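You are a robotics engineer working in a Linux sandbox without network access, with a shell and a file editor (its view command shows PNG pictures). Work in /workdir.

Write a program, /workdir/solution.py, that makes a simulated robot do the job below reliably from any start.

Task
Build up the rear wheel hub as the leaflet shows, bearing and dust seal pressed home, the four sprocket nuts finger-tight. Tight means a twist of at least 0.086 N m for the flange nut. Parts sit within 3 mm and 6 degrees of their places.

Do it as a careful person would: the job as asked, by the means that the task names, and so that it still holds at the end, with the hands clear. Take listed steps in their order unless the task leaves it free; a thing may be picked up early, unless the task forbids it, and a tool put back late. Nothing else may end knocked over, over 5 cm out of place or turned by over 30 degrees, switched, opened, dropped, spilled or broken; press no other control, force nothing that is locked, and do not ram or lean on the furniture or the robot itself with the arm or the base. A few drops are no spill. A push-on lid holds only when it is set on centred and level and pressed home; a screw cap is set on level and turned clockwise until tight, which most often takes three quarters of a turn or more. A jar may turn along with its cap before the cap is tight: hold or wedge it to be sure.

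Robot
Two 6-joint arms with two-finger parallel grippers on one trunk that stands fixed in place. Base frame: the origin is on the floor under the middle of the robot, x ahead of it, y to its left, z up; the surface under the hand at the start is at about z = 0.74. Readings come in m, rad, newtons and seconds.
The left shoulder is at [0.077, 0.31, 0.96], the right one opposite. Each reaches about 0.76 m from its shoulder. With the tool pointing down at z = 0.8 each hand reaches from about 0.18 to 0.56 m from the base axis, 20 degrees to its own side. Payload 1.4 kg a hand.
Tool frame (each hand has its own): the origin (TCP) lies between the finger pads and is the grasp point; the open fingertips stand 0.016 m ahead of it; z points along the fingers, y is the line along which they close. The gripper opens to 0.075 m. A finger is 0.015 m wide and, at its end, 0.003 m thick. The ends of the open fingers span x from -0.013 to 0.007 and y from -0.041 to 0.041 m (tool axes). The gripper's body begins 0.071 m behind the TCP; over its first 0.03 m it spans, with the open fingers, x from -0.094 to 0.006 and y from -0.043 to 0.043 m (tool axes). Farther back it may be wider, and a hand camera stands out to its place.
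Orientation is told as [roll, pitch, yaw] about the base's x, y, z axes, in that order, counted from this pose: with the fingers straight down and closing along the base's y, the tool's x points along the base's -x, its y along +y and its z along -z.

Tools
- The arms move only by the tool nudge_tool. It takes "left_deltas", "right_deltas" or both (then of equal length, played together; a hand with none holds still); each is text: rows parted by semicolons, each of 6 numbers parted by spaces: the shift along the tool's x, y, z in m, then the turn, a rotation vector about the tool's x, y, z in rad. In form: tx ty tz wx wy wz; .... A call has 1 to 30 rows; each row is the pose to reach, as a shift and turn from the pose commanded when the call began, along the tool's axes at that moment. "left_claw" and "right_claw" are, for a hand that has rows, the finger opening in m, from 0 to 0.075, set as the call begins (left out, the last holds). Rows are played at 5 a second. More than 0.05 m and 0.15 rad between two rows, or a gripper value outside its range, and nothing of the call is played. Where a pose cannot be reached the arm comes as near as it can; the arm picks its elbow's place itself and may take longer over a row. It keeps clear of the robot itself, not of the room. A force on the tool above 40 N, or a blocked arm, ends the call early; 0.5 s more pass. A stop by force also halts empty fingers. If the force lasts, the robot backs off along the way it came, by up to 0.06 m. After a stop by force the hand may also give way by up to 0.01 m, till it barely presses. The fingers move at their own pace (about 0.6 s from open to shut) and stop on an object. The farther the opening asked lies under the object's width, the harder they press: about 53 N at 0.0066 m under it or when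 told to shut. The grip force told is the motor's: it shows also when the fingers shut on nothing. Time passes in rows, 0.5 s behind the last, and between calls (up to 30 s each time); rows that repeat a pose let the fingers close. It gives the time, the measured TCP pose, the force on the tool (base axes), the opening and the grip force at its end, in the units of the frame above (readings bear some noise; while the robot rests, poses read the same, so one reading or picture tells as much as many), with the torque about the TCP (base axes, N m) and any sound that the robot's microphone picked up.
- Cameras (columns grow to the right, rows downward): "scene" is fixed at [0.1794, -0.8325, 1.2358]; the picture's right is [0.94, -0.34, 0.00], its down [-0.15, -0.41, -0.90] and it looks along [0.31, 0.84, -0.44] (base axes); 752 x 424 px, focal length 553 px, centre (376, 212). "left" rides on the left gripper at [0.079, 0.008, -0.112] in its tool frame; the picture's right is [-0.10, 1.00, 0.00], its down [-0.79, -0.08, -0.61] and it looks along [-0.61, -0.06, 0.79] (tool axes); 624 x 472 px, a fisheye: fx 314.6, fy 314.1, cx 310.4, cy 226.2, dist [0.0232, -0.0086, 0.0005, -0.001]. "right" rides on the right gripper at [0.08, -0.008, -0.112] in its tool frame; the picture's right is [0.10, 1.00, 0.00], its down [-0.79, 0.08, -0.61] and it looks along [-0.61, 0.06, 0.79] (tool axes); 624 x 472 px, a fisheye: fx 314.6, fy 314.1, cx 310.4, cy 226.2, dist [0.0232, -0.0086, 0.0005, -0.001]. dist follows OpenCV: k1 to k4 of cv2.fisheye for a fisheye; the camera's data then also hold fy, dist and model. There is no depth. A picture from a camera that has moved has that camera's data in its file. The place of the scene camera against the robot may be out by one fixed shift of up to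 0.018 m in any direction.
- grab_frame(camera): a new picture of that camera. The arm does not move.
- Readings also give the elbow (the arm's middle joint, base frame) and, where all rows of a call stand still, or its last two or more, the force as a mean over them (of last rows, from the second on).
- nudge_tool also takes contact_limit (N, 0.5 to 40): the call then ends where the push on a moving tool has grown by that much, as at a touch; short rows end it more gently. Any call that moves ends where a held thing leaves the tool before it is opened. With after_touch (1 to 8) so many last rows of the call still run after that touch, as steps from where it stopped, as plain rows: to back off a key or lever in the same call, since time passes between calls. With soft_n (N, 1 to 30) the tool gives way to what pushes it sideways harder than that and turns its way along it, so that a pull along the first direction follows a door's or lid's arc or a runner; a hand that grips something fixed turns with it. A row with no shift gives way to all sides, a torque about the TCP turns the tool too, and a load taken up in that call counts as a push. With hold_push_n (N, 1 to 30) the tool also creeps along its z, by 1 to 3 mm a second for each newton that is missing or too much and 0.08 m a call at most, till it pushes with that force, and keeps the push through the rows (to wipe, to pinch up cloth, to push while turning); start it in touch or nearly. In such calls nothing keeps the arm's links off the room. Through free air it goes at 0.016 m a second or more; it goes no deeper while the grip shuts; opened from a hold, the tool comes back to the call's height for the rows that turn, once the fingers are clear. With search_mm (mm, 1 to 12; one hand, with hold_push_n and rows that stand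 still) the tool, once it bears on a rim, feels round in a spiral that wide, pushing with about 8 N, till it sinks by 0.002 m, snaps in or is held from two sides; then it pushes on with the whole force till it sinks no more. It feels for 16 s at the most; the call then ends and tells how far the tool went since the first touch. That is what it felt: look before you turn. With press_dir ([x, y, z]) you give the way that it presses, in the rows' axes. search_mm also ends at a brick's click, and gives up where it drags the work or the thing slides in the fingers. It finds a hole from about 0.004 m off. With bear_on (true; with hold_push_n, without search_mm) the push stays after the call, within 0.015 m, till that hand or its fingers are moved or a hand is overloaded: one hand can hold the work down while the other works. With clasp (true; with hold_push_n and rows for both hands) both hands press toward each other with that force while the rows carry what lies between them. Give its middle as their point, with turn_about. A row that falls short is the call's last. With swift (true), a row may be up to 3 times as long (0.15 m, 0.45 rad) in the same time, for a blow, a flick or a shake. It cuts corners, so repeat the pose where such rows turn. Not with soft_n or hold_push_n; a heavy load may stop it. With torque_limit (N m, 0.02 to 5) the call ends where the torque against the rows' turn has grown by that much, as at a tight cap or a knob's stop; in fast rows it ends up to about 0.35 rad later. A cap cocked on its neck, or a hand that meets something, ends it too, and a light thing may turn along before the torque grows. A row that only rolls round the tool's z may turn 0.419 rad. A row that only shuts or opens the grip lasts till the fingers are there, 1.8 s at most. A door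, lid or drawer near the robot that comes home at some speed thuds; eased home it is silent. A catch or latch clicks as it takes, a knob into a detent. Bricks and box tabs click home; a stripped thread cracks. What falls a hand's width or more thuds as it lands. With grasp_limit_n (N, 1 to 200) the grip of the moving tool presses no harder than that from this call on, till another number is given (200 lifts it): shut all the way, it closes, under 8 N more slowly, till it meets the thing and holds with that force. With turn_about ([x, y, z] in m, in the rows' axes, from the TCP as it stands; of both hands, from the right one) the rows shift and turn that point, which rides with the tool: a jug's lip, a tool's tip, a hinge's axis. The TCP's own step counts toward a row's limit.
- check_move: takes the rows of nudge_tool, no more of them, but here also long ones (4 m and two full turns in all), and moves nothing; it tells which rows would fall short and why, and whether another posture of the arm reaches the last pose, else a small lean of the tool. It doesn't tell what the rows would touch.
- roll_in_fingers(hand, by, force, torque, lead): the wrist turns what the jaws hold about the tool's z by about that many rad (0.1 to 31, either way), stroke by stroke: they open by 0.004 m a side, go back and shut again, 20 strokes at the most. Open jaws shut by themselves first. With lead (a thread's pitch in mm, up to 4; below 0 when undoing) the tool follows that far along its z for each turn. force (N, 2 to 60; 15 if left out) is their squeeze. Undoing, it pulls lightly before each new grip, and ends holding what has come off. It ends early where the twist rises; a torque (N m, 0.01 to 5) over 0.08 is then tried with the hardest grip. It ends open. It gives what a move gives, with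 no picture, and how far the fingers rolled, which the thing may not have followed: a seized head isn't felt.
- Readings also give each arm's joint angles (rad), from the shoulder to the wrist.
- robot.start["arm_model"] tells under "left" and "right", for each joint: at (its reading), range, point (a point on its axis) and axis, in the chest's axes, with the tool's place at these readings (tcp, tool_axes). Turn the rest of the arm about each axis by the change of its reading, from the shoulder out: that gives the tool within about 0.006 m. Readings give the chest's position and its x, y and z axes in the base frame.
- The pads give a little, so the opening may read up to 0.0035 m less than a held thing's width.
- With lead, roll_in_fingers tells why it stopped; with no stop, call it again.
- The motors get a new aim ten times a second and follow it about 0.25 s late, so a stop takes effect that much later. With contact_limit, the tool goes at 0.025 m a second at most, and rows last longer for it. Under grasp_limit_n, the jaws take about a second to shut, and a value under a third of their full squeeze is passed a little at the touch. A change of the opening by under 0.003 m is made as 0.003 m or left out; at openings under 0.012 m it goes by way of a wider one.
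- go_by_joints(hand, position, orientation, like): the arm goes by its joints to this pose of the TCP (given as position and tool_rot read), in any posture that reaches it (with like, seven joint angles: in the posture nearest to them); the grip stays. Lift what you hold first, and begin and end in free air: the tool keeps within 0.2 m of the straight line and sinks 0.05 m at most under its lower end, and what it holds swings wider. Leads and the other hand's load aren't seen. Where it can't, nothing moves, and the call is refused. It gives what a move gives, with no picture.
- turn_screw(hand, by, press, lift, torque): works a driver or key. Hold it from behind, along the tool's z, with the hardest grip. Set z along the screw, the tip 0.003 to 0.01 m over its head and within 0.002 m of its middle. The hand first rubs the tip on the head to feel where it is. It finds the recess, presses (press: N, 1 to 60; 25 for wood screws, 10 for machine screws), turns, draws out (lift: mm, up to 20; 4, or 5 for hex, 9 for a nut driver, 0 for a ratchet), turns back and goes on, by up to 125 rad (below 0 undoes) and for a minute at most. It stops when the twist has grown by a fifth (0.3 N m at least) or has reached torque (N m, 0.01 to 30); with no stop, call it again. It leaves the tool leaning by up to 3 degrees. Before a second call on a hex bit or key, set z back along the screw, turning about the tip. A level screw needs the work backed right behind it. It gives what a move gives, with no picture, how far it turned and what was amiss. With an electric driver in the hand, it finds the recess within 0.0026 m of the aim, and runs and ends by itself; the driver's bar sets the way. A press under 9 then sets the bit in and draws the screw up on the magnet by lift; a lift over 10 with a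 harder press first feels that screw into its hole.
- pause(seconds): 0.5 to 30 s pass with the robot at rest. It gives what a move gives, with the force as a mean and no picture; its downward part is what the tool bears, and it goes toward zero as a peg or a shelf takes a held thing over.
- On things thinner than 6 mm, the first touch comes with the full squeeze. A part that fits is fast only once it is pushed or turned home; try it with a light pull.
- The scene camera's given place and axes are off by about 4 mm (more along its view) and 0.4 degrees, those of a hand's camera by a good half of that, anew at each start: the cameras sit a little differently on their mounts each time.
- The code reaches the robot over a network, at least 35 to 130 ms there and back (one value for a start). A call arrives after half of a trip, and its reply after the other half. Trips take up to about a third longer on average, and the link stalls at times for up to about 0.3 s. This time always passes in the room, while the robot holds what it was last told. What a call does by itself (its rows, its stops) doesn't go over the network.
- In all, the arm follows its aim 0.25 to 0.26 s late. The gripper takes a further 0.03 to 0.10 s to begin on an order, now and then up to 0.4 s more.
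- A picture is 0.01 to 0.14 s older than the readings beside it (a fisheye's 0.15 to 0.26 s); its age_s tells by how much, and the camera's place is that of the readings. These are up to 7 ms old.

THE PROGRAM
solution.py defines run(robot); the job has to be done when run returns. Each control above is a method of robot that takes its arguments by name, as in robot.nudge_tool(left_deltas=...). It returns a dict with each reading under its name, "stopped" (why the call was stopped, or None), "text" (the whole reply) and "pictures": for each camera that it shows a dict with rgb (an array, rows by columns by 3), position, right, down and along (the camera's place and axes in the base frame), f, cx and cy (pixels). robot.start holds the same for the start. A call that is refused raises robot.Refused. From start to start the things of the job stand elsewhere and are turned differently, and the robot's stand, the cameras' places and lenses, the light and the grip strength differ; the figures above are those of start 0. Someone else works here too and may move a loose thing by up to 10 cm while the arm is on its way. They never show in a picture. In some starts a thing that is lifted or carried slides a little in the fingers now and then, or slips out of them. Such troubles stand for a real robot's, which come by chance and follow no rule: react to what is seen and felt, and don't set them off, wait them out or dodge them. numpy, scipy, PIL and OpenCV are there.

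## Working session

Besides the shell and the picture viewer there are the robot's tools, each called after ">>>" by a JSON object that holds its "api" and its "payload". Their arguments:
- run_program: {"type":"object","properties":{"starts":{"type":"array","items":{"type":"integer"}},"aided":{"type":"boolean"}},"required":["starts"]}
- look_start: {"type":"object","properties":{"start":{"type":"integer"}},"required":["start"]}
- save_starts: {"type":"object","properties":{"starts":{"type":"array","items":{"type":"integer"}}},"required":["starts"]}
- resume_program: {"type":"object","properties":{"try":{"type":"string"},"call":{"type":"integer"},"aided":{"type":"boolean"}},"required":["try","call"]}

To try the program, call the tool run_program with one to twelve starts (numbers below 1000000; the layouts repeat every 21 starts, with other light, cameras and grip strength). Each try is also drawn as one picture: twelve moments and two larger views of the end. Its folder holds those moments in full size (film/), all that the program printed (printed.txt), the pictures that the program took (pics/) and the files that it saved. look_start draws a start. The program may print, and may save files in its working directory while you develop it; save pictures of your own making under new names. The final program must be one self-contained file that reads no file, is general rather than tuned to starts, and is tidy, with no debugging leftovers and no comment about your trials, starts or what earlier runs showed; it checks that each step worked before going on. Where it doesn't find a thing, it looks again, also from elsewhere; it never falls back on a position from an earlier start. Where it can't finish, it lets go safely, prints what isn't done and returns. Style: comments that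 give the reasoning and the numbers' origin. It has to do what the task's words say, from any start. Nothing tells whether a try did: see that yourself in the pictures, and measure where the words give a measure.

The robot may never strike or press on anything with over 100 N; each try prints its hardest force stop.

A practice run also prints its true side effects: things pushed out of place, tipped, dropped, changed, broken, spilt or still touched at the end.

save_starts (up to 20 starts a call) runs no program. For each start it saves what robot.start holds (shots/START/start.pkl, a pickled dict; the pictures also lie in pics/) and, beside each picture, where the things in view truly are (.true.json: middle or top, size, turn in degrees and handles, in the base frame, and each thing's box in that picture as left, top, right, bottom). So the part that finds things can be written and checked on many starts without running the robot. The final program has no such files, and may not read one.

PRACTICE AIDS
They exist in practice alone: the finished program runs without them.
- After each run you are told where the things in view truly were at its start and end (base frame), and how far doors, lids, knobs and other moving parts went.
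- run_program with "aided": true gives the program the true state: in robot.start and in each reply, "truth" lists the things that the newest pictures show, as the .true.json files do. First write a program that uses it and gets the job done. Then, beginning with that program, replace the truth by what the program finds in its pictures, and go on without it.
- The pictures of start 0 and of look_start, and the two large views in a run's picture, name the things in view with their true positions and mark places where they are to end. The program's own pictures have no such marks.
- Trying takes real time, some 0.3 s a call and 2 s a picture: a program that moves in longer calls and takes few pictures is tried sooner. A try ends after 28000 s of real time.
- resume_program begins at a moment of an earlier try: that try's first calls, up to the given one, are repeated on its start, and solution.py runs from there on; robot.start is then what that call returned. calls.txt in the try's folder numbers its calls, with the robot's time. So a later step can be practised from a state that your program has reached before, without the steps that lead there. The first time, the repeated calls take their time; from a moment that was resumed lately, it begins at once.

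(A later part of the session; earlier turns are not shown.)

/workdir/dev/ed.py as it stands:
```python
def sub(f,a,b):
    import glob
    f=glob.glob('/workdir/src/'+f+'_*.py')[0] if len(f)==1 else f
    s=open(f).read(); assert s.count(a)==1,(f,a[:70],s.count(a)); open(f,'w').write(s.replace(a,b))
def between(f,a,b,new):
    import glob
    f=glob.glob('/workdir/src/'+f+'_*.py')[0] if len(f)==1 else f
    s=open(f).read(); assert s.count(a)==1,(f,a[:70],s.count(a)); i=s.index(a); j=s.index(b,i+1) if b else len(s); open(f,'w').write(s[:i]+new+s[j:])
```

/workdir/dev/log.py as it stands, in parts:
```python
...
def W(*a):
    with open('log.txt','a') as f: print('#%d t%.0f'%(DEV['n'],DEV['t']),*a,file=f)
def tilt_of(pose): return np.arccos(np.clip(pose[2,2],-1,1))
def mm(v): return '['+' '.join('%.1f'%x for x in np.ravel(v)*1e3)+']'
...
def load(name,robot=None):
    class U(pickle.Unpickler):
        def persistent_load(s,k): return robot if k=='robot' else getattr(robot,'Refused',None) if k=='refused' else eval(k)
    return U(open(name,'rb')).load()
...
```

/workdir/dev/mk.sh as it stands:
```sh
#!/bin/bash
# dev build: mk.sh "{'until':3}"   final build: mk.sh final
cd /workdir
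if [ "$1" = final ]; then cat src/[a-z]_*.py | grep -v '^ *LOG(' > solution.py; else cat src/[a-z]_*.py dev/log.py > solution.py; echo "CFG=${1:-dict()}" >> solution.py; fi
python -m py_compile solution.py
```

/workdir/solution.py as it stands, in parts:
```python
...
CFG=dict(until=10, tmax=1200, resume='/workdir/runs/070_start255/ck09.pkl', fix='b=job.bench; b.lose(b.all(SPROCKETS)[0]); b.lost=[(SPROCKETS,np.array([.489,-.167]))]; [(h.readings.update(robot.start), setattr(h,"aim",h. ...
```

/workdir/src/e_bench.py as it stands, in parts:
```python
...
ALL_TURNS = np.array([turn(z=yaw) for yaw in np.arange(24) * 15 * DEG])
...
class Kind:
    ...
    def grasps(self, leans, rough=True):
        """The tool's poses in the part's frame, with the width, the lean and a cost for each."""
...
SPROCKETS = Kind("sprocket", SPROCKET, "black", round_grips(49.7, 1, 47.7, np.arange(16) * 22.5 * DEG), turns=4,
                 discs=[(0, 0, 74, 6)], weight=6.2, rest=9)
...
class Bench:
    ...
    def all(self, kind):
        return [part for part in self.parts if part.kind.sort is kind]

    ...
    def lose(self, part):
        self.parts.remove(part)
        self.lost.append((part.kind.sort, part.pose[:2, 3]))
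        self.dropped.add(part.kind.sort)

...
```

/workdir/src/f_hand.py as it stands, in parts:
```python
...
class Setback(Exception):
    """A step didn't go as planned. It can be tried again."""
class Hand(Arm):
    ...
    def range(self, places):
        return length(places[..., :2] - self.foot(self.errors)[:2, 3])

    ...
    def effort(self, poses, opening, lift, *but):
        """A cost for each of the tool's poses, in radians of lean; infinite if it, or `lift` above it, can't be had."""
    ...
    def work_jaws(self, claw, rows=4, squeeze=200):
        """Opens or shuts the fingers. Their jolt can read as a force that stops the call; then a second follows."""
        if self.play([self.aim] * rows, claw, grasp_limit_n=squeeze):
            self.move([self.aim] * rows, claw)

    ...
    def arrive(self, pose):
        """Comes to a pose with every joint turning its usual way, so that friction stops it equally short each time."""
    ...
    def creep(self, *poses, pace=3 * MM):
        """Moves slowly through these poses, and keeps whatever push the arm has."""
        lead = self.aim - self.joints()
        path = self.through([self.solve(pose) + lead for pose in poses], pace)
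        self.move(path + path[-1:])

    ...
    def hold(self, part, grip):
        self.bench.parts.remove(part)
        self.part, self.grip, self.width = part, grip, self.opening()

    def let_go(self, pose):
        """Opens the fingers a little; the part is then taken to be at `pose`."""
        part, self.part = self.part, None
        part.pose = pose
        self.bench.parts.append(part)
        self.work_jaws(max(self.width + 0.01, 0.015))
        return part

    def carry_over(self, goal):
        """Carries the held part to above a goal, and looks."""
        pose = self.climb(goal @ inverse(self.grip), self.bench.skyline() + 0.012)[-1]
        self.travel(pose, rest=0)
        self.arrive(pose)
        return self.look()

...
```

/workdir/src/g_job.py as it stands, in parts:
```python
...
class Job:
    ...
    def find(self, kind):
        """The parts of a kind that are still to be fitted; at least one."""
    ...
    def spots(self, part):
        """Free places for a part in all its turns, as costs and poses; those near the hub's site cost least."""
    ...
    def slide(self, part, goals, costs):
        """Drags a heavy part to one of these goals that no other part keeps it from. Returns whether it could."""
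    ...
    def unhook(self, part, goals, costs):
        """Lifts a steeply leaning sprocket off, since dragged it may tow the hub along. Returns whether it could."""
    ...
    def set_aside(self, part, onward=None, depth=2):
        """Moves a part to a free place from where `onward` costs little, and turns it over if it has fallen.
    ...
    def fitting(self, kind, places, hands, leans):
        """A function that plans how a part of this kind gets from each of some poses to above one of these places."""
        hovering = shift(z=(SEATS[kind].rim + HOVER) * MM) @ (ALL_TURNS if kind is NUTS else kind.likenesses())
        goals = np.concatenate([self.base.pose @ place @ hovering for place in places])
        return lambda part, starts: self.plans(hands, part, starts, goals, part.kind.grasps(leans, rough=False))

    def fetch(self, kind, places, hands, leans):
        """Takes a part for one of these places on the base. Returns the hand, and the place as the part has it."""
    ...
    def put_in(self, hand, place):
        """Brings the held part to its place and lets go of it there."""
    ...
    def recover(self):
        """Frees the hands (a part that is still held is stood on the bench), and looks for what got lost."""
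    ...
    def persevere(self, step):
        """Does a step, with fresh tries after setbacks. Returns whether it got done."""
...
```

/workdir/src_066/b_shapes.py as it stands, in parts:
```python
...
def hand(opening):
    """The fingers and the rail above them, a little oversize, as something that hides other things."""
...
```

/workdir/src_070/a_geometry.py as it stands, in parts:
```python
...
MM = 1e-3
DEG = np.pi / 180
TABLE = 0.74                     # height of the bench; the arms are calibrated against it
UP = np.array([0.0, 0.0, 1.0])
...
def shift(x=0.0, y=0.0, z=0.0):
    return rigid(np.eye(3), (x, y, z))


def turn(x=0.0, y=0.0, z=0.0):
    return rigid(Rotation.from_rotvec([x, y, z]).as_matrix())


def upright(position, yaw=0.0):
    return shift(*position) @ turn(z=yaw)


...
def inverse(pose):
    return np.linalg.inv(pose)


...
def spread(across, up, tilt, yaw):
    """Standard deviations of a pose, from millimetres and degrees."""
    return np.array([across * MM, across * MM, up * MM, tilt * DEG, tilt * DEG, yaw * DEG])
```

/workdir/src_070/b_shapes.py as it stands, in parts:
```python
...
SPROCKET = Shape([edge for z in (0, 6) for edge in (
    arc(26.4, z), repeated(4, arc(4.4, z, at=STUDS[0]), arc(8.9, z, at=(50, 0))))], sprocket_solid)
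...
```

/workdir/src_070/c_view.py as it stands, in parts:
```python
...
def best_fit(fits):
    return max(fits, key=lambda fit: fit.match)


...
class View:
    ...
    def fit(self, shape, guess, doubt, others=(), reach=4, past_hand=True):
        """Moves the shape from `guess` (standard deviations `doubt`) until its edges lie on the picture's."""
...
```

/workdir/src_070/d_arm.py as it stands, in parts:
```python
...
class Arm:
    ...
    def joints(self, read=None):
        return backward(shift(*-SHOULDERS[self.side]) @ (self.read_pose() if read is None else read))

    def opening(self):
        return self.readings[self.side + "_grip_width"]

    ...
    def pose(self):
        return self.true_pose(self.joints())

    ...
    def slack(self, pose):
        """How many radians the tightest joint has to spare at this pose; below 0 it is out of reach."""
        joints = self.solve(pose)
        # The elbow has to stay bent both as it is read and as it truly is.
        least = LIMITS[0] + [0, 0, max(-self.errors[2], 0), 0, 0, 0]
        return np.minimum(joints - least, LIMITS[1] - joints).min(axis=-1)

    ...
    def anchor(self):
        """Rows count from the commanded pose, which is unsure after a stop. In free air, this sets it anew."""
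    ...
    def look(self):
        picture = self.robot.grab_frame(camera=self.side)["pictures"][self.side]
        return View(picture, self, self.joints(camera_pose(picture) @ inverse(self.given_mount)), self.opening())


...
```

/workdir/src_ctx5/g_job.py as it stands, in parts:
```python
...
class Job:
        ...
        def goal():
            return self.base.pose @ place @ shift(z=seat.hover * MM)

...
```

>>> {"api": "resume_program", "payload": {"try": "070_start255", "call": 594, "aided": true}}

```text
start 255: the program ran to its end; ended at 1201 s after 114 calls; force stops 0; side effects: none; picture: runs/073_start255/film.png
truly, at the start (base frame, m): rear wheel hub middle [0.648, 0.052, 0.771], turned -172.0 degrees; black distance tube middle [0.511, 0.258, 0.757], turned 60.0 degrees; rubber damper middle [0.687, 0.421, 0.751], turned 26.0 degrees; rubber damper middle [0.513, 0.17, 0.751], turned 8.0 degrees; rubber damper middle [0.606, 0.227, 0.751], turned -144.0 degrees; rubber damper middle [0.556, 0.368, 0.751], turned 145.0 degrees; sprocket carrier middle [0.468, -0.155, 0.761], turned 86.0 degrees; chain sprocket middle [0.663, -0.239, 0.75], turned -74.0 degrees; silver axle collar middle [0.743, 0.25, 0.751], turned 21.0 degrees; wheel bearing middle [0.475, 0.077, 0.746], turned -12.0 degrees; green dust seal middle [0.441, 0.205, 0.744], turned 75.0 degrees; flange nut middle [0.528, -0.248, 0.746], turned 128.0 degrees; flange nut middle [0.464, 0.018, 0.746], turned -167.0 degrees; flange nut middle [0.762, 0.066, 0.746], turned 103.0 degrees; flange nut middle [0.535, -0.349, 0.746], turned -96.0 degrees
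truly, at the end (base frame, m): rear wheel hub middle [0.454, -0.18, 0.771], turned -174.0 degrees; sprocket carrier middle [0.454, -0.179, 0.806], turned 6.0 degrees; chain sprocket middle [0.454, -0.18, 0.813], turned 96.0 degrees; silver axle collar middle [0.743, 0.25, 0.751], turned 21.0 degrees; wheel bearing middle [0.454, -0.18, 0.796], turned -35.0 degrees; green dust seal middle [0.441, 0.205, 0.744], turned 75.0 degrees; flange nut middle [0.528, -0.248, 0.746], turned 128.0 degrees; flange nut middle [0.464, 0.018, 0.746], turned -167.0 degrees; flange nut middle [0.762, 0.066, 0.746], turned 103.0 degrees; flange nut middle [0.535, -0.349, 0.746], turned -96.0 degrees
Setback: no sprocket lies on the bench
reach(above(depth + 9 * MM)))
    ~~~~~~~~~~~^^^^^^^^^^^^^^^^^^^^^^^^^^^^^^^^^^^^^^^^^^
  File "solution.py", line 1388, in arrive
    self.move(self.rows_to(aim - run, 0.02) + [aim - run * left for left in (1, 0.65, 0.35, 0.15, 0, 0)])
    ~~~~~~~~~^^^^^^^^^^^^^^^^^^^^^^^^^^^^^^^^^^^^^^^^^^^^^^^^^^^^^^^^^^^^^^^^^^^^^^^^^^^^^^^^^^^^^^^^^^^^
  File "solution.py", line 1333, in move
    stop = self.play(path, claw, **options)
  File "solution.py", line 615, in play
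    reply = self.robot.nudge_tool(**options)
  File "solution.py", line 2431, in f
    if DEV['t']>CFG.get('tmax',4200): raise RuntimeError('tmax')
                                      ^^^^^^^^^^^^^^^^^^^^^^^^^^
RuntimeError: tmax

Not done: sprocket t=1201
```

```bash
cd /workdir && cat > dev/x_hook.py <<'E'
b=job.bench; h=[x for x in job.hands if x.side=='right'][0]
for x in job.hands: x.readings.update(R.start)
L=[x for x in job.hands if x.side=='left'][0]
h.adrift=True
# commanded pose at call 590 is unknown: a touch stop is not at hand, so anchor on the readings
h.aim=h.joints(); h.anchor()
part=b.all(SPROCKETS)[0]; v=h.look(); G=SPROCKETS.grasps((0.0,))[0][:8]
f=best_fit(v.fit(SPROCKET,v.slide(SPROCKET,v.tool@inverse(g),12),spread(3,3,3,6),reach=7) for g in G); W('held',f.match)
h.hold(part,inverse(v.tool)@f.pose)
def off():
    job.recover()
    for _ in range(4):
        p=job.find(SPROCKETS)[0]; W('SPROCKET',mm(p.pose[:3,3]),tilt_of(p.pose)/DEG,p.level)
        if p.level==TABLE: return
        job.set_aside(p,job.fitting(SPROCKETS,[np.eye(4)],job.hands,SPROCKETS.leans))
    raise Setback('still aloft')
try:
  for k,(a,r) in enumerate(CFG['drops']):
    if k: h,_=job.fetch(SPROCKETS,[np.eye(4)],job.hands,SPROCKETS.leans)
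    at=(job.base.pose@turn(z=a*DEG)@shift(r*MM))[:2,3]
    C=np.array([upright((*at,TABLE+.1))@s for s in ALL_TURNS]); goal=C[h.effort(shift(z=.01)@C@inverse(h.grip),.06,.02).argmin()]
    h.carry_over(goal); p=h.part; h.part=None; h.work_jaws(.07); b.parts.append(p); p.pose=goal; b.lose(p); W('DROPPED',a,r)
    job.persevere(off)
  h,place=job.fetch(SPROCKETS,[np.eye(4)],job.hands,SPROCKETS.leans)
  g0=job.gauge
  def g(hand,*a):
      job.gauge=g0; hand.work_jaws(.07); raise Setback('forced slip')
  job.gauge=g
  try: job.put_in(h,place)
  except Setback as e: W(e)
  W('RESULT',job.persevere(job.fit_sprocket))
except RuntimeError: pass
E
dev/mk.sh "dict(exp='x_hook.py', drops=[(45,58),(-45,58)], tmax=1560, resume='/workdir/runs/070_start255/ck09.pkl')"
```

```text
(no output)
```

>>> {"api": "resume_program", "payload": {"try": "070_start255", "call": 590, "aided": true}}

```text
start 255: the program crashed; ended at 961 s after 4 calls; force stops 0; side effects: none; picture: runs/074_start255/film.png
truly, at the start (base frame, m): rear wheel hub middle [0.648, 0.052, 0.771], turned -172.0 degrees; black distance tube middle [0.511, 0.258, 0.757], turned 60.0 degrees; rubber damper middle [0.687, 0.421, 0.751], turned 26.0 degrees; rubber damper middle [0.513, 0.17, 0.751], turned 8.0 degrees; rubber damper middle [0.606, 0.227, 0.751], turned -144.0 degrees; rubber damper middle [0.556, 0.368, 0.751], turned 145.0 degrees; sprocket carrier middle [0.468, -0.155, 0.761], turned 86.0 degrees; chain sprocket middle [0.663, -0.239, 0.75], turned -74.0 degrees; silver axle collar middle [0.743, 0.25, 0.751], turned 21.0 degrees; wheel bearing middle [0.475, 0.077, 0.746], turned -12.0 degrees; green dust seal middle [0.441, 0.205, 0.744], turned 75.0 degrees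; flange nut middle [0.528, -0.248, 0.746], turned 128.0 degrees; flange nut middle [0.464, 0.018, 0.746], turned -167.0 degrees; flange nut middle [0.762, 0.066, 0.746], turned 103.0 degrees; flange nut middle [0.535, -0.349, 0.746], turned -96.0 degrees
truly, at the end (base frame, m): rear wheel hub middle [0.453, -0.18, 0.771], turned -174.0 degrees; black distance tube middle [0.454, -0.18, 0.772], turned -112.0 degrees; rubber damper middle [0.477, -0.151, 0.789], turned 51.0 degrees; rubber damper middle [0.482, -0.205, 0.789], turned -39.0 degrees; rubber damper middle [0.429, -0.21, 0.789], turned -130.0 degrees; rubber damper middle [0.424, -0.158, 0.789], turned 141.0 degrees; sprocket carrier middle [0.453, -0.181, 0.806], turned 6.0 degrees; chain sprocket middle [0.515, -0.121, 0.788], turned 34.0 degrees; silver axle collar middle [0.743, 0.25, 0.751], turned 21.0 degrees; wheel bearing middle [0.453, -0.18, 0.796], turned -35.0 degrees; green dust seal middle [0.441, 0.205, 0.744], turned 75.0 degrees; flange nut middle [0.528, -0.248, 0.746], turned 128.0 degrees; flange nut middle [0.464, 0.018, 0.746], turned -167.0 degrees; flange nut middle [0.762, 0.066, 0.746], turned 103.0 degrees; flange nut middle [0.535, -0.349, 0.746], turned -96.0 degrees
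Traceback (most recent call last):
  File "solution.py", line 2549, in run
    DEV['job']=job; g=dict(globals(),job=job,R=R); exec(open('/workdir/dev/'+cfg['exp']).read(),g)
                                                   ~~~~^^^^^^^^^^^^^^^^^^^^^^^^^^^^^^^^^^^^^^^^^^^
  File "<string>", line 22, in <module>
  File "solution.py", line 1508, in carry_over
    self.travel(pose, rest=0)
    ~~~~~~~~~~~^^^^^^^^^^^^^^
  File "solution.py", line 1377, in travel
    self.move(path + path[-1:] * rest, claw)
    ~~~~~~~~~^^^^^^^^^^^^^^^^^^^^^^^^^^^^^^^
  File "solution.py", line 1335, in move
    raise Setback(f"the {self.part.kind.name} slipped out of the fingers")
<run_path>.Setback: the sprocket slipped out of the fingers
```

```bash
cd /workdir && python - <<'E'
exec(open('/workdir/dev/ed.py').read())
sub('/workdir/dev/x_hook.py',"    h.carry_over(goal); p=h.part; h.part=None; h.work_jaws(.07); b.parts.append(p); p.pose=goal; b.lose(p); W('DROPPED',a,r)\n","    try: h.carry_over(goal); p=h.part; h.part=None; h.work_jaws(.07); b.parts.append(p); p.pose=goal; b.lose(p); W('DROPPED',a,r)\n    except Setback as e: W('EARLY',e)\n")
sub('/workdir/dev/x_hook.py',"except RuntimeError: pass","except (RuntimeError,Setback) as e: W('END',e)")
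E
dev/mk.sh "dict(exp='x_hook.py', drops=[(45,55),(-45,55)], tmax=1520, resume='/workdir/runs/070_start255/ck09.pkl')"
```

```text
(no output)
```

>>> {"api": "resume_program", "payload": {"try": "070_start255", "call": 590, "aided": true}}

```text
start 255: the program ran to its end; ended at 1016 s after 38 calls; force stops 0; side effects: none; picture: runs/075_start255/film.png
truly, at the start (base frame, m): rear wheel hub middle [0.648, 0.052, 0.771], turned -172.0 degrees; black distance tube middle [0.511, 0.258, 0.757], turned 60.0 degrees; rubber damper middle [0.687, 0.421, 0.751], turned 26.0 degrees; rubber damper middle [0.513, 0.17, 0.751], turned 8.0 degrees; rubber damper middle [0.606, 0.227, 0.751], turned -144.0 degrees; rubber damper middle [0.556, 0.368, 0.751], turned 145.0 degrees; sprocket carrier middle [0.468, -0.155, 0.761], turned 86.0 degrees; chain sprocket middle [0.663, -0.239, 0.75], turned -74.0 degrees; silver axle collar middle [0.743, 0.25, 0.751], turned 21.0 degrees; wheel bearing middle [0.475, 0.077, 0.746], turned -12.0 degrees; green dust seal middle [0.441, 0.205, 0.744], turned 75.0 degrees; flange nut middle [0.528, -0.248, 0.746], turned 128.0 degrees; flange nut middle [0.464, 0.018, 0.746], turned -167.0 degrees; flange nut middle [0.762, 0.066, 0.746], turned 103.0 degrees; flange nut middle [0.535, -0.349, 0.746], turned -96.0 degrees
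truly, at the end (base frame, m): rear wheel hub middle [0.454, -0.18, 0.771], turned -174.0 degrees; sprocket carrier middle [0.453, -0.18, 0.806], turned 6.0 degrees; chain sprocket middle [0.625, -0.308, 0.748], turned -63.0 degrees; silver axle collar middle [0.743, 0.25, 0.751], turned 21.0 degrees; green dust seal middle [0.441, 0.205, 0.744], turned 75.0 degrees; flange nut middle [0.528, -0.248, 0.746], turned 128.0 degrees; flange nut middle [0.464, 0.018, 0.746], turned -167.0 degrees; flange nut middle [0.762, 0.066, 0.746], turned 103.0 degrees; flange nut middle [0.433, -0.319, 0.746], turned -152.0 degrees; rear hub leaflet middle [0.897, 0.029, 0.873], turned -90.0 degrees
```

```bash
cd /workdir; cut -c1-150 runs/075_start255/log.txt | grep "^#" | grep -v "identify\|patch\|sight sp.* m 0.[34]\|aloft.*\[0.[34]" | head -40
```

```text
#539 t956 held 0.29169056955018974
#544 t967 DROPPED 45 55
#546 t970 find sprocket [ 0.493 -0.137] []
#546 t970 SPROCKET [661.0 -287.1 745.1] 5.264881540470639 0.74
#546 t970 ferry nut right lean 0.00 cost 0.39 [540.8 -349.7] -> [440.0 -320.0]
#553 t981 miss [1.3 0.6 0.3 -0.2 -0.2 0.1]
#555 t983 grip w15.0 m 0.74 off [1.1 0.9 2.3 -0.2 -0.2 -2.7]
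#564 t999 drag sprocket right lean 0.49 cost 1.32 [661.0 -287.1] -> [520.0 -440.0]
#568 t1006 sight sprocket m 0.86 moved [1.5 1.0 2.5 -0.4 -0.4 0.3] z 7.6
#572 t1011 miss [-0.3 0.2 0.8 -0.2 -0.1 -0.1]
#574 t1013 grip w47.7 m 0.86 off [-0.5 -0.1 -0.0 0.2 0.1 0.5]
#575 t1016   said: stopped in row 12 (right hand): the held thing left the tool; the commanded pose is now the measured one
#575 t1016 END the sprocket slipped out of the fingers
```

```bash
cd /workdir && python - <<'E'
s=open('/workdir/dev/x_hook.py').read()
s=s[:s.index("h.hold(part")]+'''if f.match>.5 and h.opening()>.04: h.hold(part,inverse(v.tool)@f.pose)
else: b.lose(part); h.work_jaws(.06)
'''+s[s.index("def off():"):s.index("try:\n  for k")]+'''def drop():
    global h
    if not h.part: h,_=job.fetch(SPROCKETS,[np.eye(4)],job.hands,SPROCKETS.leans)
    at=(job.base.pose@turn(z=a*DEG)@shift(r*MM))[:2,3]
    C=np.array([upright((*at,TABLE+.1))@s for s in ALL_TURNS]); goal=C[h.effort(shift(z=.01)@C@inverse(h.grip),.06,.02).argmin()]
    h.carry_over(goal); p=h.part; h.part=None; h.work_jaws(.07); b.parts.append(p); p.pose=goal; b.lose(p); W('DROPPED',a,r)
def last():
    h,place=job.fetch(SPROCKETS,[np.eye(4)],job.hands,SPROCKETS.leans)
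    g0=job.gauge
    def g(hand,*a):
        job.gauge=g0; hand.work_jaws(.07); raise Setback('forced slip')
    job.gauge=g
    try: job.put_in(h,place)
    except Setback as e: W(e)
try:
  for a,r in CFG['drops']:
    try: drop()
    except Setback as e: W('EARLY',e); job.persevere(drop)
    job.persevere(off)
  job.persevere(last)
  W('RESULT',job.persevere(job.fit_sprocket))
except (RuntimeError,Setback) as e: W('END',e)
'''
open('/workdir/dev/x_hook.py','w').write(s)
E
dev/mk.sh "dict(exp='x_hook.py', drops=[(45,55),(-45,55)], tmax=1560, resume='/workdir/runs/070_start255/ck09.pkl')"
```

```text
(no output)
```

>>> {"api": "resume_program", "payload": {"try": "070_start255", "call": 590, "aided": true}}

```text
start 255: the program ran to its end; ended at 1225 s after 129 calls; force stops 0; side effects: none; picture: runs/076_start255/film.png
truly, at the start (base frame, m): rear wheel hub middle [0.648, 0.052, 0.771], turned -172.0 degrees; black distance tube middle [0.511, 0.258, 0.757], turned 60.0 degrees; rubber damper middle [0.687, 0.421, 0.751], turned 26.0 degrees; rubber damper middle [0.513, 0.17, 0.751], turned 8.0 degrees; rubber damper middle [0.606, 0.227, 0.751], turned -144.0 degrees; rubber damper middle [0.556, 0.368, 0.751], turned 145.0 degrees; sprocket carrier middle [0.468, -0.155, 0.761], turned 86.0 degrees; chain sprocket middle [0.663, -0.239, 0.75], turned -74.0 degrees; silver axle collar middle [0.743, 0.25, 0.751], turned 21.0 degrees; wheel bearing middle [0.475, 0.077, 0.746], turned -12.0 degrees; green dust seal middle [0.441, 0.205, 0.744], turned 75.0 degrees; flange nut middle [0.528, -0.248, 0.746], turned 128.0 degrees; flange nut middle [0.464, 0.018, 0.746], turned -167.0 degrees; flange nut middle [0.762,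 0.066, 0.746], turned 103.0 degrees; flange nut middle [0.535, -0.349, 0.746], turned -96.0 degrees
truly, at the end (base frame, m): rear wheel hub middle [0.453, -0.18, 0.771], turned -174.0 degrees; sprocket carrier middle [0.452, -0.181, 0.806], turned 6.0 degrees; chain sprocket middle [0.452, -0.182, 0.813], turned 6.0 degrees; silver axle collar middle [0.743, 0.25, 0.751], turned 21.0 degrees; wheel bearing middle [0.453, -0.18, 0.796], turned -35.0 degrees; green dust seal middle [0.441, 0.205, 0.744], turned 75.0 degrees; flange nut middle [0.514, -0.231, 0.746], turned 151.0 degrees; flange nut middle [0.464, 0.018, 0.746], turned -167.0 degrees; flange nut middle [0.762, 0.066, 0.746], turned 103.0 degrees; flange nut middle [0.434, -0.042, 0.746], turned -1.0 degrees
Setback: the sprocket slipped out of the fingers
```

```bash
cd /workdir; cut -c1-150 runs/076_start255/log.txt | grep "^#" | grep -v "identify\|patch\|sight sp.* m 0.[34]\|aloft.*\[0.[34]\|gauge" | head -70
```

```text
#539 t956 held 0.8856852518511129
#544 t964 DROPPED 45 55
#548 t969 find sprocket [ 0.493 -0.137] []
#548 t969 SPROCKET [532.9 -49.5 741.2] 0.2648369193137074 0.74
#548 t969 fetch sprocket right lean 0.00 cost 0.30 [532.9 -49.5] -> [458.1 -179.2]
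#558 t984 miss [-1.0 -1.1 -2.3 -0.4 0.2 -0.2]
#560 t986 miss [-1.9 -0.9 -1.5 -0.4 0.3 0.0]
#562 t989 miss [0.5 -1.8 -0.5 0.1 0.1 -0.1]
#564 t991 grip w48.1 m 0.91 off [0.3 0.3 -0.8 0.4 -0.1 1.7]
#569 t1000 DROPPED -45 55
#573 t1004 sight nut m 0.39 moved [0.0 0.0 0.0 0.0 -0.0 0.0] z 0.0
#573 t1004 find sprocket [ 0.501 -0.214] ['sprocket']
#577 t1013 sight sprocket m 0.82 moved [0.9 -2.6 1.1 -0.1 -0.0 -0.2] z 32.5
#577 t1013 aloft sprocket 0 s 0.00 [0.83 0.82] [560.0 -254.8 772.5] tilt 25 TRUE ('[-5.0 0.8 -45.5]', 26, 'h94')
#577 t1013 SPROCKET [560.0 -254.8 772.5] 25.391640303264996 0.7668796205195573
#577 t1013 ferry nut right lean 0.00 cost 1.23 [540.8 -349.7] -> [440.0 -40.0]
#584 t1035 miss [-1.1 -0.2 0.3 0.1 0.2 2.4]
#586 t1038 grip w12.3 m 0.70 off [0.1 -0.8 1.4 0.1 -0.1 1.5]
#595 t1055 SPROCKET [560.0 -254.8 772.5] 25.391640303264996 0.7668796205195573
#595 t1055 drag sprocket right lean 0.63 cost 1.33 [560.0 -254.8] -> [580.0 -380.0]
#599 t1063 sight nut m 0.38 moved [0.0 0.0 0.0 0.0 -0.0 0.0] z 0.0
#603 t1068 miss [1.4 0.0 0.5 -0.3 -0.2 -0.1]
#605 t1070 grip w47.7 m 0.87 off [0.4 0.4 0.7 0.2 0.4 1.1]
#606 t1073   said: stopped in row 8 (right hand): the held thing left the tool; the commanded pose is now the measured one
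#606 t1073 >> Setback: the sprocket slipped out of the fingers
#612 t1081 sight nut m 0.34 moved [0.0 0.0 0.0 0.0 -0.0 0.0] z 0.0
#612 t1081 find sprocket [ 0.568 -0.295] ['sprocket']
#616 t1089 aloft sprocket 0 s 0.00 [0.84 0.85] [566.3 -270.6 766.1] tilt 20 TRUE ('[-5.3 -0.4 -36.1]', 20, 'h76')
#616 t1089 SPROCKET [566.3 -270.6 766.1] 19.88539345486953 0.741
#616 t1089 ferry sprocket right lean 0.00 cost 1.05 [566.3 -270.6] -> [520.0 -380.0]
#623 t1129 miss [0.7 0.3 -1.2 0.1 -0.2 0.0]
#625 t1132 grip w48.0 m 0.85 off [0.1 -0.0 -0.6 0.0 0.1 -0.0]
#634 t1148 SPROCKET [521.8 -380.9 740.0] 0.0 0.74
#635 t1149 fetch sprocket right lean 0.00 cost 0.24 [521.8 -380.9] -> [457.9 -180.0]
#642 t1161 sight nut m 0.34 moved [0.0 0.0 0.0 0.0 -0.0 0.0] z 0.0
#646 t1166 miss [-1.5 -0.6 0.3 0.2 0.0 -0.2]
#648 t1168 miss [-0.1 -0.5 0.4 -0.1 0.1 -0.3]
#650 t1171 grip w48.2 m 0.88 off [-0.0 -0.5 0.1 -0.1 -0.2 0.4]
#655 t1179 forced slip
#660 t1184 find sprocket [ 0.454 -0.182] ['sprocket']
#664 t1192 sight sprocket m 0.58 moved [-0.6 1.1 -1.4 0.1 0.1 0.6] z 72.9
#664 t1192 sight sprocket m 0.64 moved [0.8 -1.5 -2.2 -3.3 1.9 -0.6] z 70.7
#664 t1192 aloft sprocket 0 s 0.00 [0.58 0.64] [458.1 -181.9 810.7] tilt 0 TRUE ('[-6.1 -0.1 -0.7]', 0, 'h6')
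#664 t1192 sight sprocket m 0.60 moved [-0.9 0.9 -3.0 -0.8 2.4 1.4] z 71.7
#664 t1192 aloft sprocket 0 s 0.00 [0.6  0.67] [458.1 -181.9 810.5] tilt 1 TRUE ('[-6.1 -0.1 -0.5]', 0, 'h6')
#664 t1192 sight sprocket m 0.70 moved [-0.6 0.9 -4.8 5.1 2.0 0.4] z 70.8
#664 t1192 aloft sprocket 0 s 0.00 [0.7  0.67] [458.1 -181.9 810.4] tilt 0 TRUE ('[-6.1 -0.1 -0.4]', 0, 'h6')
#666 t1225 height sprocket 0.2 tilt 0.3 m 0.78 TRUE-est [-0.5 -0.4 0.5] h6
#666 t1225 RESULT True
```

View /workdir/runs/076_start255/film.png

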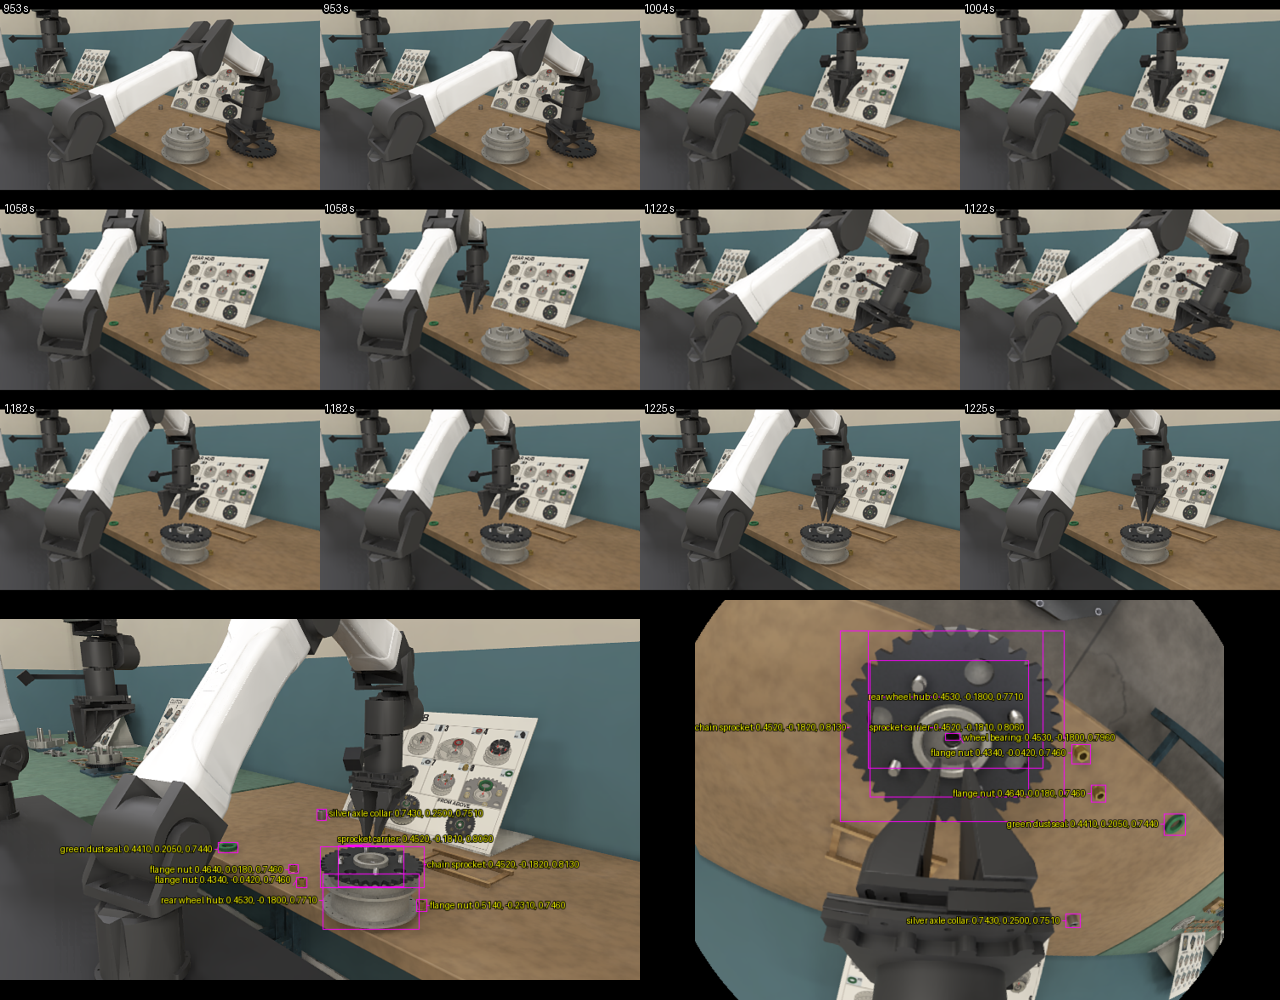

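```bash
cd /workdir && python - <<'E'
s=open('/workdir/dev/x_hook.py').read()
s=s[:s.index("def off():")]+'''REL=pickle.load(open('/tmp/rel.pkl','rb'))
def off():
    job.recover()
    for _ in range(4):
        p=job.find(SPROCKETS)[0]; W('SPROCKET',mm(p.pose[:3,3]),tilt_of(p.pose)/DEG,p.level)
        if p.level==TABLE: return
        if not job.unhook(p,*job.spots(p)[::-1]): W('NO PINCH'); job.set_aside(p)
    raise Setback('still aloft')
def drop():
    global h
    if not h.part: h,_=job.fetch(SPROCKETS,[np.eye(4)],job.hands,SPROCKETS.leans)
    C=np.array([upright(job.base.pose[:3,3]+4*MM*UP,a*DEG)@REL@s for s in ALL_TURNS]); T=C@inverse(h.grip)
    e=np.minimum(np.minimum(h.slack(T),h.slack(shift(z=.08)@T)),.1)+T[:,2,3]*3; goal=C[e.argmax()]; W('slack',h.slack(T)[e.argmax()])
    h.carry_over(goal); h.arrive(shift(z=.012)@goal@inverse(h.grip)); h.arrive(goal@inverse(h.grip)); b.lose(h.let_go(goal)); h.creep(h.pose()@shift(z=-.03)); W('DROPPED',a)
try:
  for a in CFG['drops']:
    try: drop()
    except Setback as e: W('EARLY',e); job.persevere(drop)
    job.persevere(off)
except (RuntimeError,Setback) as e: W('END',e)
'''
open('/workdir/dev/x_hook2.py','w').write(s)
E
cp /tmp/rel.pkl dev/rel.pkl; sed -i 's#/tmp/rel.pkl#/workdir/dev/rel.pkl#' dev/x_hook2.py; dev/mk.sh "dict(exp='x_hook2.py', drops=[90,180], tmax=1330, resume='/workdir/runs/070_start255/ck09.pkl')"
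```

```text
(no output)
```

>>> {"api": "resume_program", "payload": {"try": "070_start255", "call": 590, "aided": true}}

```text
start 255: the program ran to its end; ended at 1333 s after 191 calls; force stops 0; side effects: none; picture: runs/077_start255/film.png
truly, at the start (base frame, m): rear wheel hub middle [0.648, 0.052, 0.771], turned -172.0 degrees; black distance tube middle [0.511, 0.258, 0.757], turned 60.0 degrees; rubber damper middle [0.687, 0.421, 0.751], turned 26.0 degrees; rubber damper middle [0.513, 0.17, 0.751], turned 8.0 degrees; rubber damper middle [0.606, 0.227, 0.751], turned -144.0 degrees; rubber damper middle [0.556, 0.368, 0.751], turned 145.0 degrees; sprocket carrier middle [0.468, -0.155, 0.761], turned 86.0 degrees; chain sprocket middle [0.663, -0.239, 0.75], turned -74.0 degrees; silver axle collar middle [0.743, 0.25, 0.751], turned 21.0 degrees; wheel bearing middle [0.475, 0.077, 0.746], turned -12.0 degrees; green dust seal middle [0.441, 0.205, 0.744], turned 75.0 degrees; flange nut middle [0.528, -0.248, 0.746], turned 128.0 degrees; flange nut middle [0.464, 0.018, 0.746], turned -167.0 degrees; flange nut middle [0.762, 0.066, 0.746], turned 103.0 degrees; flange nut middle [0.535, -0.349, 0.746], turned -96.0 degrees
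truly, at the end (base frame, m): rear wheel hub middle [0.454, -0.181, 0.771], turned -174.0 degrees; sprocket carrier middle [0.454, -0.18, 0.806], turned 7.0 degrees; chain sprocket middle [0.416, -0.227, 0.805], turned -127.0 degrees; silver axle collar middle [0.743, 0.25, 0.751], turned 21.0 degrees; green dust seal middle [0.441, 0.205, 0.744], turned 75.0 degrees; flange nut middle [0.528, -0.248, 0.746], turned 128.0 degrees; flange nut middle [0.464, 0.018, 0.746], turned -167.0 degrees; flange nut middle [0.762, 0.066, 0.746], turned 103.0 degrees; flange nut middle [0.535, -0.349, 0.746], turned -96.0 degrees
Setback: no sprocket lies on the bench
```

```bash
cd /workdir; cut -c1-150 runs/077_start255/log.txt | grep "^#" | grep -v "identify\|patch\|sight sp.* m 0.[34]\|aloft.*\[0.[34]\|gauge\|find " | head -70
```

```text
#539 t956 held 0.8881516280178939
#539 t956 slack 0.3891240898593934
#547 t974 DROPPED 90
#553 t984 aloft sprocket 0 s 0.00 [0.8  0.81] [415.8 -143.8 802.9] tilt 47 TRUE ('[-7.8 0.8 -76.9]', 47, 'h158')
#553 t984 SPROCKET [415.8 -143.8 802.9] 47.24910261094205 0.802368236856248
#553 t984 flip sprocket right lean 1.57 cost 0.74 [415.8 -143.8] -> [520.0 -480.0]
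#555 t1005 miss [-0.2 -0.2 2.4 -0.6 -0.2 0.3]
#556 t1007 miss [-0.4 -0.4 -1.5 -0.2 0.3 -0.1]
#557 t1009 miss [-0.2 -0.4 0.3 0.1 0.0 -0.2]
#559 t1014   said: right hand out of reach, approached as far as the arm can: row 11 (row 11: joint 4 at its end (1 is at the shoulder); short by 0.00
#559 t1014 REFUSED go_by_joints it found no way there; nothing moved
#569 t1035 SPROCKET [559.2 -470.7 742.9] 0.6973116529145881 0.74
#569 t1035 fetch sprocket right lean 0.00 cost 0.30 [559.2 -470.7] -> [458.1 -179.2]
#571 t1039   base m 0.71 [0.4 -0.7 -0.2 0.5 -0.1 2.0]
#578 t1052 miss [4.4 5.7 -5.4 -0.6 -0.5 0.4]
#580 t1054 miss [4.5 2.6 -2.1 -0.5 -0.8 -0.0]
#582 t1056 miss [3.4 2.2 -1.9 -0.3 -0.3 -0.1]
#584 t1058 miss [-0.3 3.0 -5.4 -0.1 0.2 -0.0]
#584 t1058 EARLY the fingers don't get round the sprocket
#585 t1060 fetch sprocket right lean 0.00 cost 0.29 [559.7 -470.5] -> [458.5 -180.3]
#596 t1077 miss [0.9 -0.7 0.2 -0.1 -0.1 -0.1]
#598 t1080 grip w48.1 m 0.87 off [0.6 0.0 -0.1 0.2 -0.2 0.7]
#598 t1080 slack 0.3651411884270863
#606 t1098 DROPPED 180
#713 t1298 >> Setback: no sprocket lies on the bench
#727 t1333 END tmax
```

```bash
cd /workdir; wc -l src/*; cat dev/mk.sh; cat dev/x_hook2.py
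```

```text
   112 src/a_geometry.py
   177 src/b_shapes.py
   205 src/c_view.py
   214 src/d_arm.py
   510 src/e_bench.py
   389 src/f_hand.py
   804 src/g_job.py
  2411 total
#!/bin/bash
# dev build: mk.sh "{'until':3}"   final build: mk.sh final
cd /workdir
if [ "$1" = final ]; then cat src/[a-z]_*.py | grep -v '^ *LOG(' > solution.py; else cat src/[a-z]_*.py dev/log.py > solution.py; echo "CFG=${1:-dict()}" >> solution.py; fi
python -m py_compile solution.py
b=job.bench; h=[x for x in job.hands if x.side=='right'][0]
for x in job.hands: x.readings.update(R.start)
L=[x for x in job.hands if x.side=='left'][0]
h.adrift=True
# commanded pose at call 590 is unknown: a touch stop is not at hand, so anchor on the readings
h.aim=h.joints(); h.anchor()
part=b.all(SPROCKETS)[0]; v=h.look(); G=SPROCKETS.grasps((0.0,))[0][:8]
f=best_fit(v.fit(SPROCKET,v.slide(SPROCKET,v.tool@inverse(g),12),spread(3,3,3,6),reach=7) for g in G); W('held',f.match)
if f.match>.5 and h.opening()>.04: h.hold(part,inverse(v.tool)@f.pose)
else: b.lose(part); h.work_jaws(.06)
REL=pickle.load(open('/workdir/dev/rel.pkl','rb'))
def off():
    job.recover()
    for _ in range(4):
        p=job.find(SPROCKETS)[0]; W('SPROCKET',mm(p.pose[:3,3]),tilt_of(p.pose)/DEG,p.level)
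        if p.level==TABLE: return
        if not job.unhook(p,*job.spots(p)[::-1]): W('NO PINCH'); job.set_aside(p)
    raise Setback('still aloft')
def drop():
    global h
    if not h.part: h,_=job.fetch(SPROCKETS,[np.eye(4)],job.hands,SPROCKETS.leans)
    C=np.array([upright(job.base.pose[:3,3]+4*MM*UP,a*DEG)@REL@s for s in ALL_TURNS]); T=C@inverse(h.grip)
    e=np.minimum(np.minimum(h.slack(T),h.slack(shift(z=.08)@T)),.1)+T[:,2,3]*3; goal=C[e.argmax()]; W('slack',h.slack(T)[e.argmax()])
    h.carry_over(goal); h.arrive(shift(z=.012)@goal@inverse(h.grip)); h.arrive(goal@inverse(h.grip)); b.lose(h.let_go(goal)); h.creep(h.pose()@shift(z=-.03)); W('DROPPED',a)
try:
  for a in CFG['drops']:
    try: drop()
    except Setback as e: W('EARLY',e); job.persevere(drop)
    job.persevere(off)
except (RuntimeError,Setback) as e: W('END',e)
```

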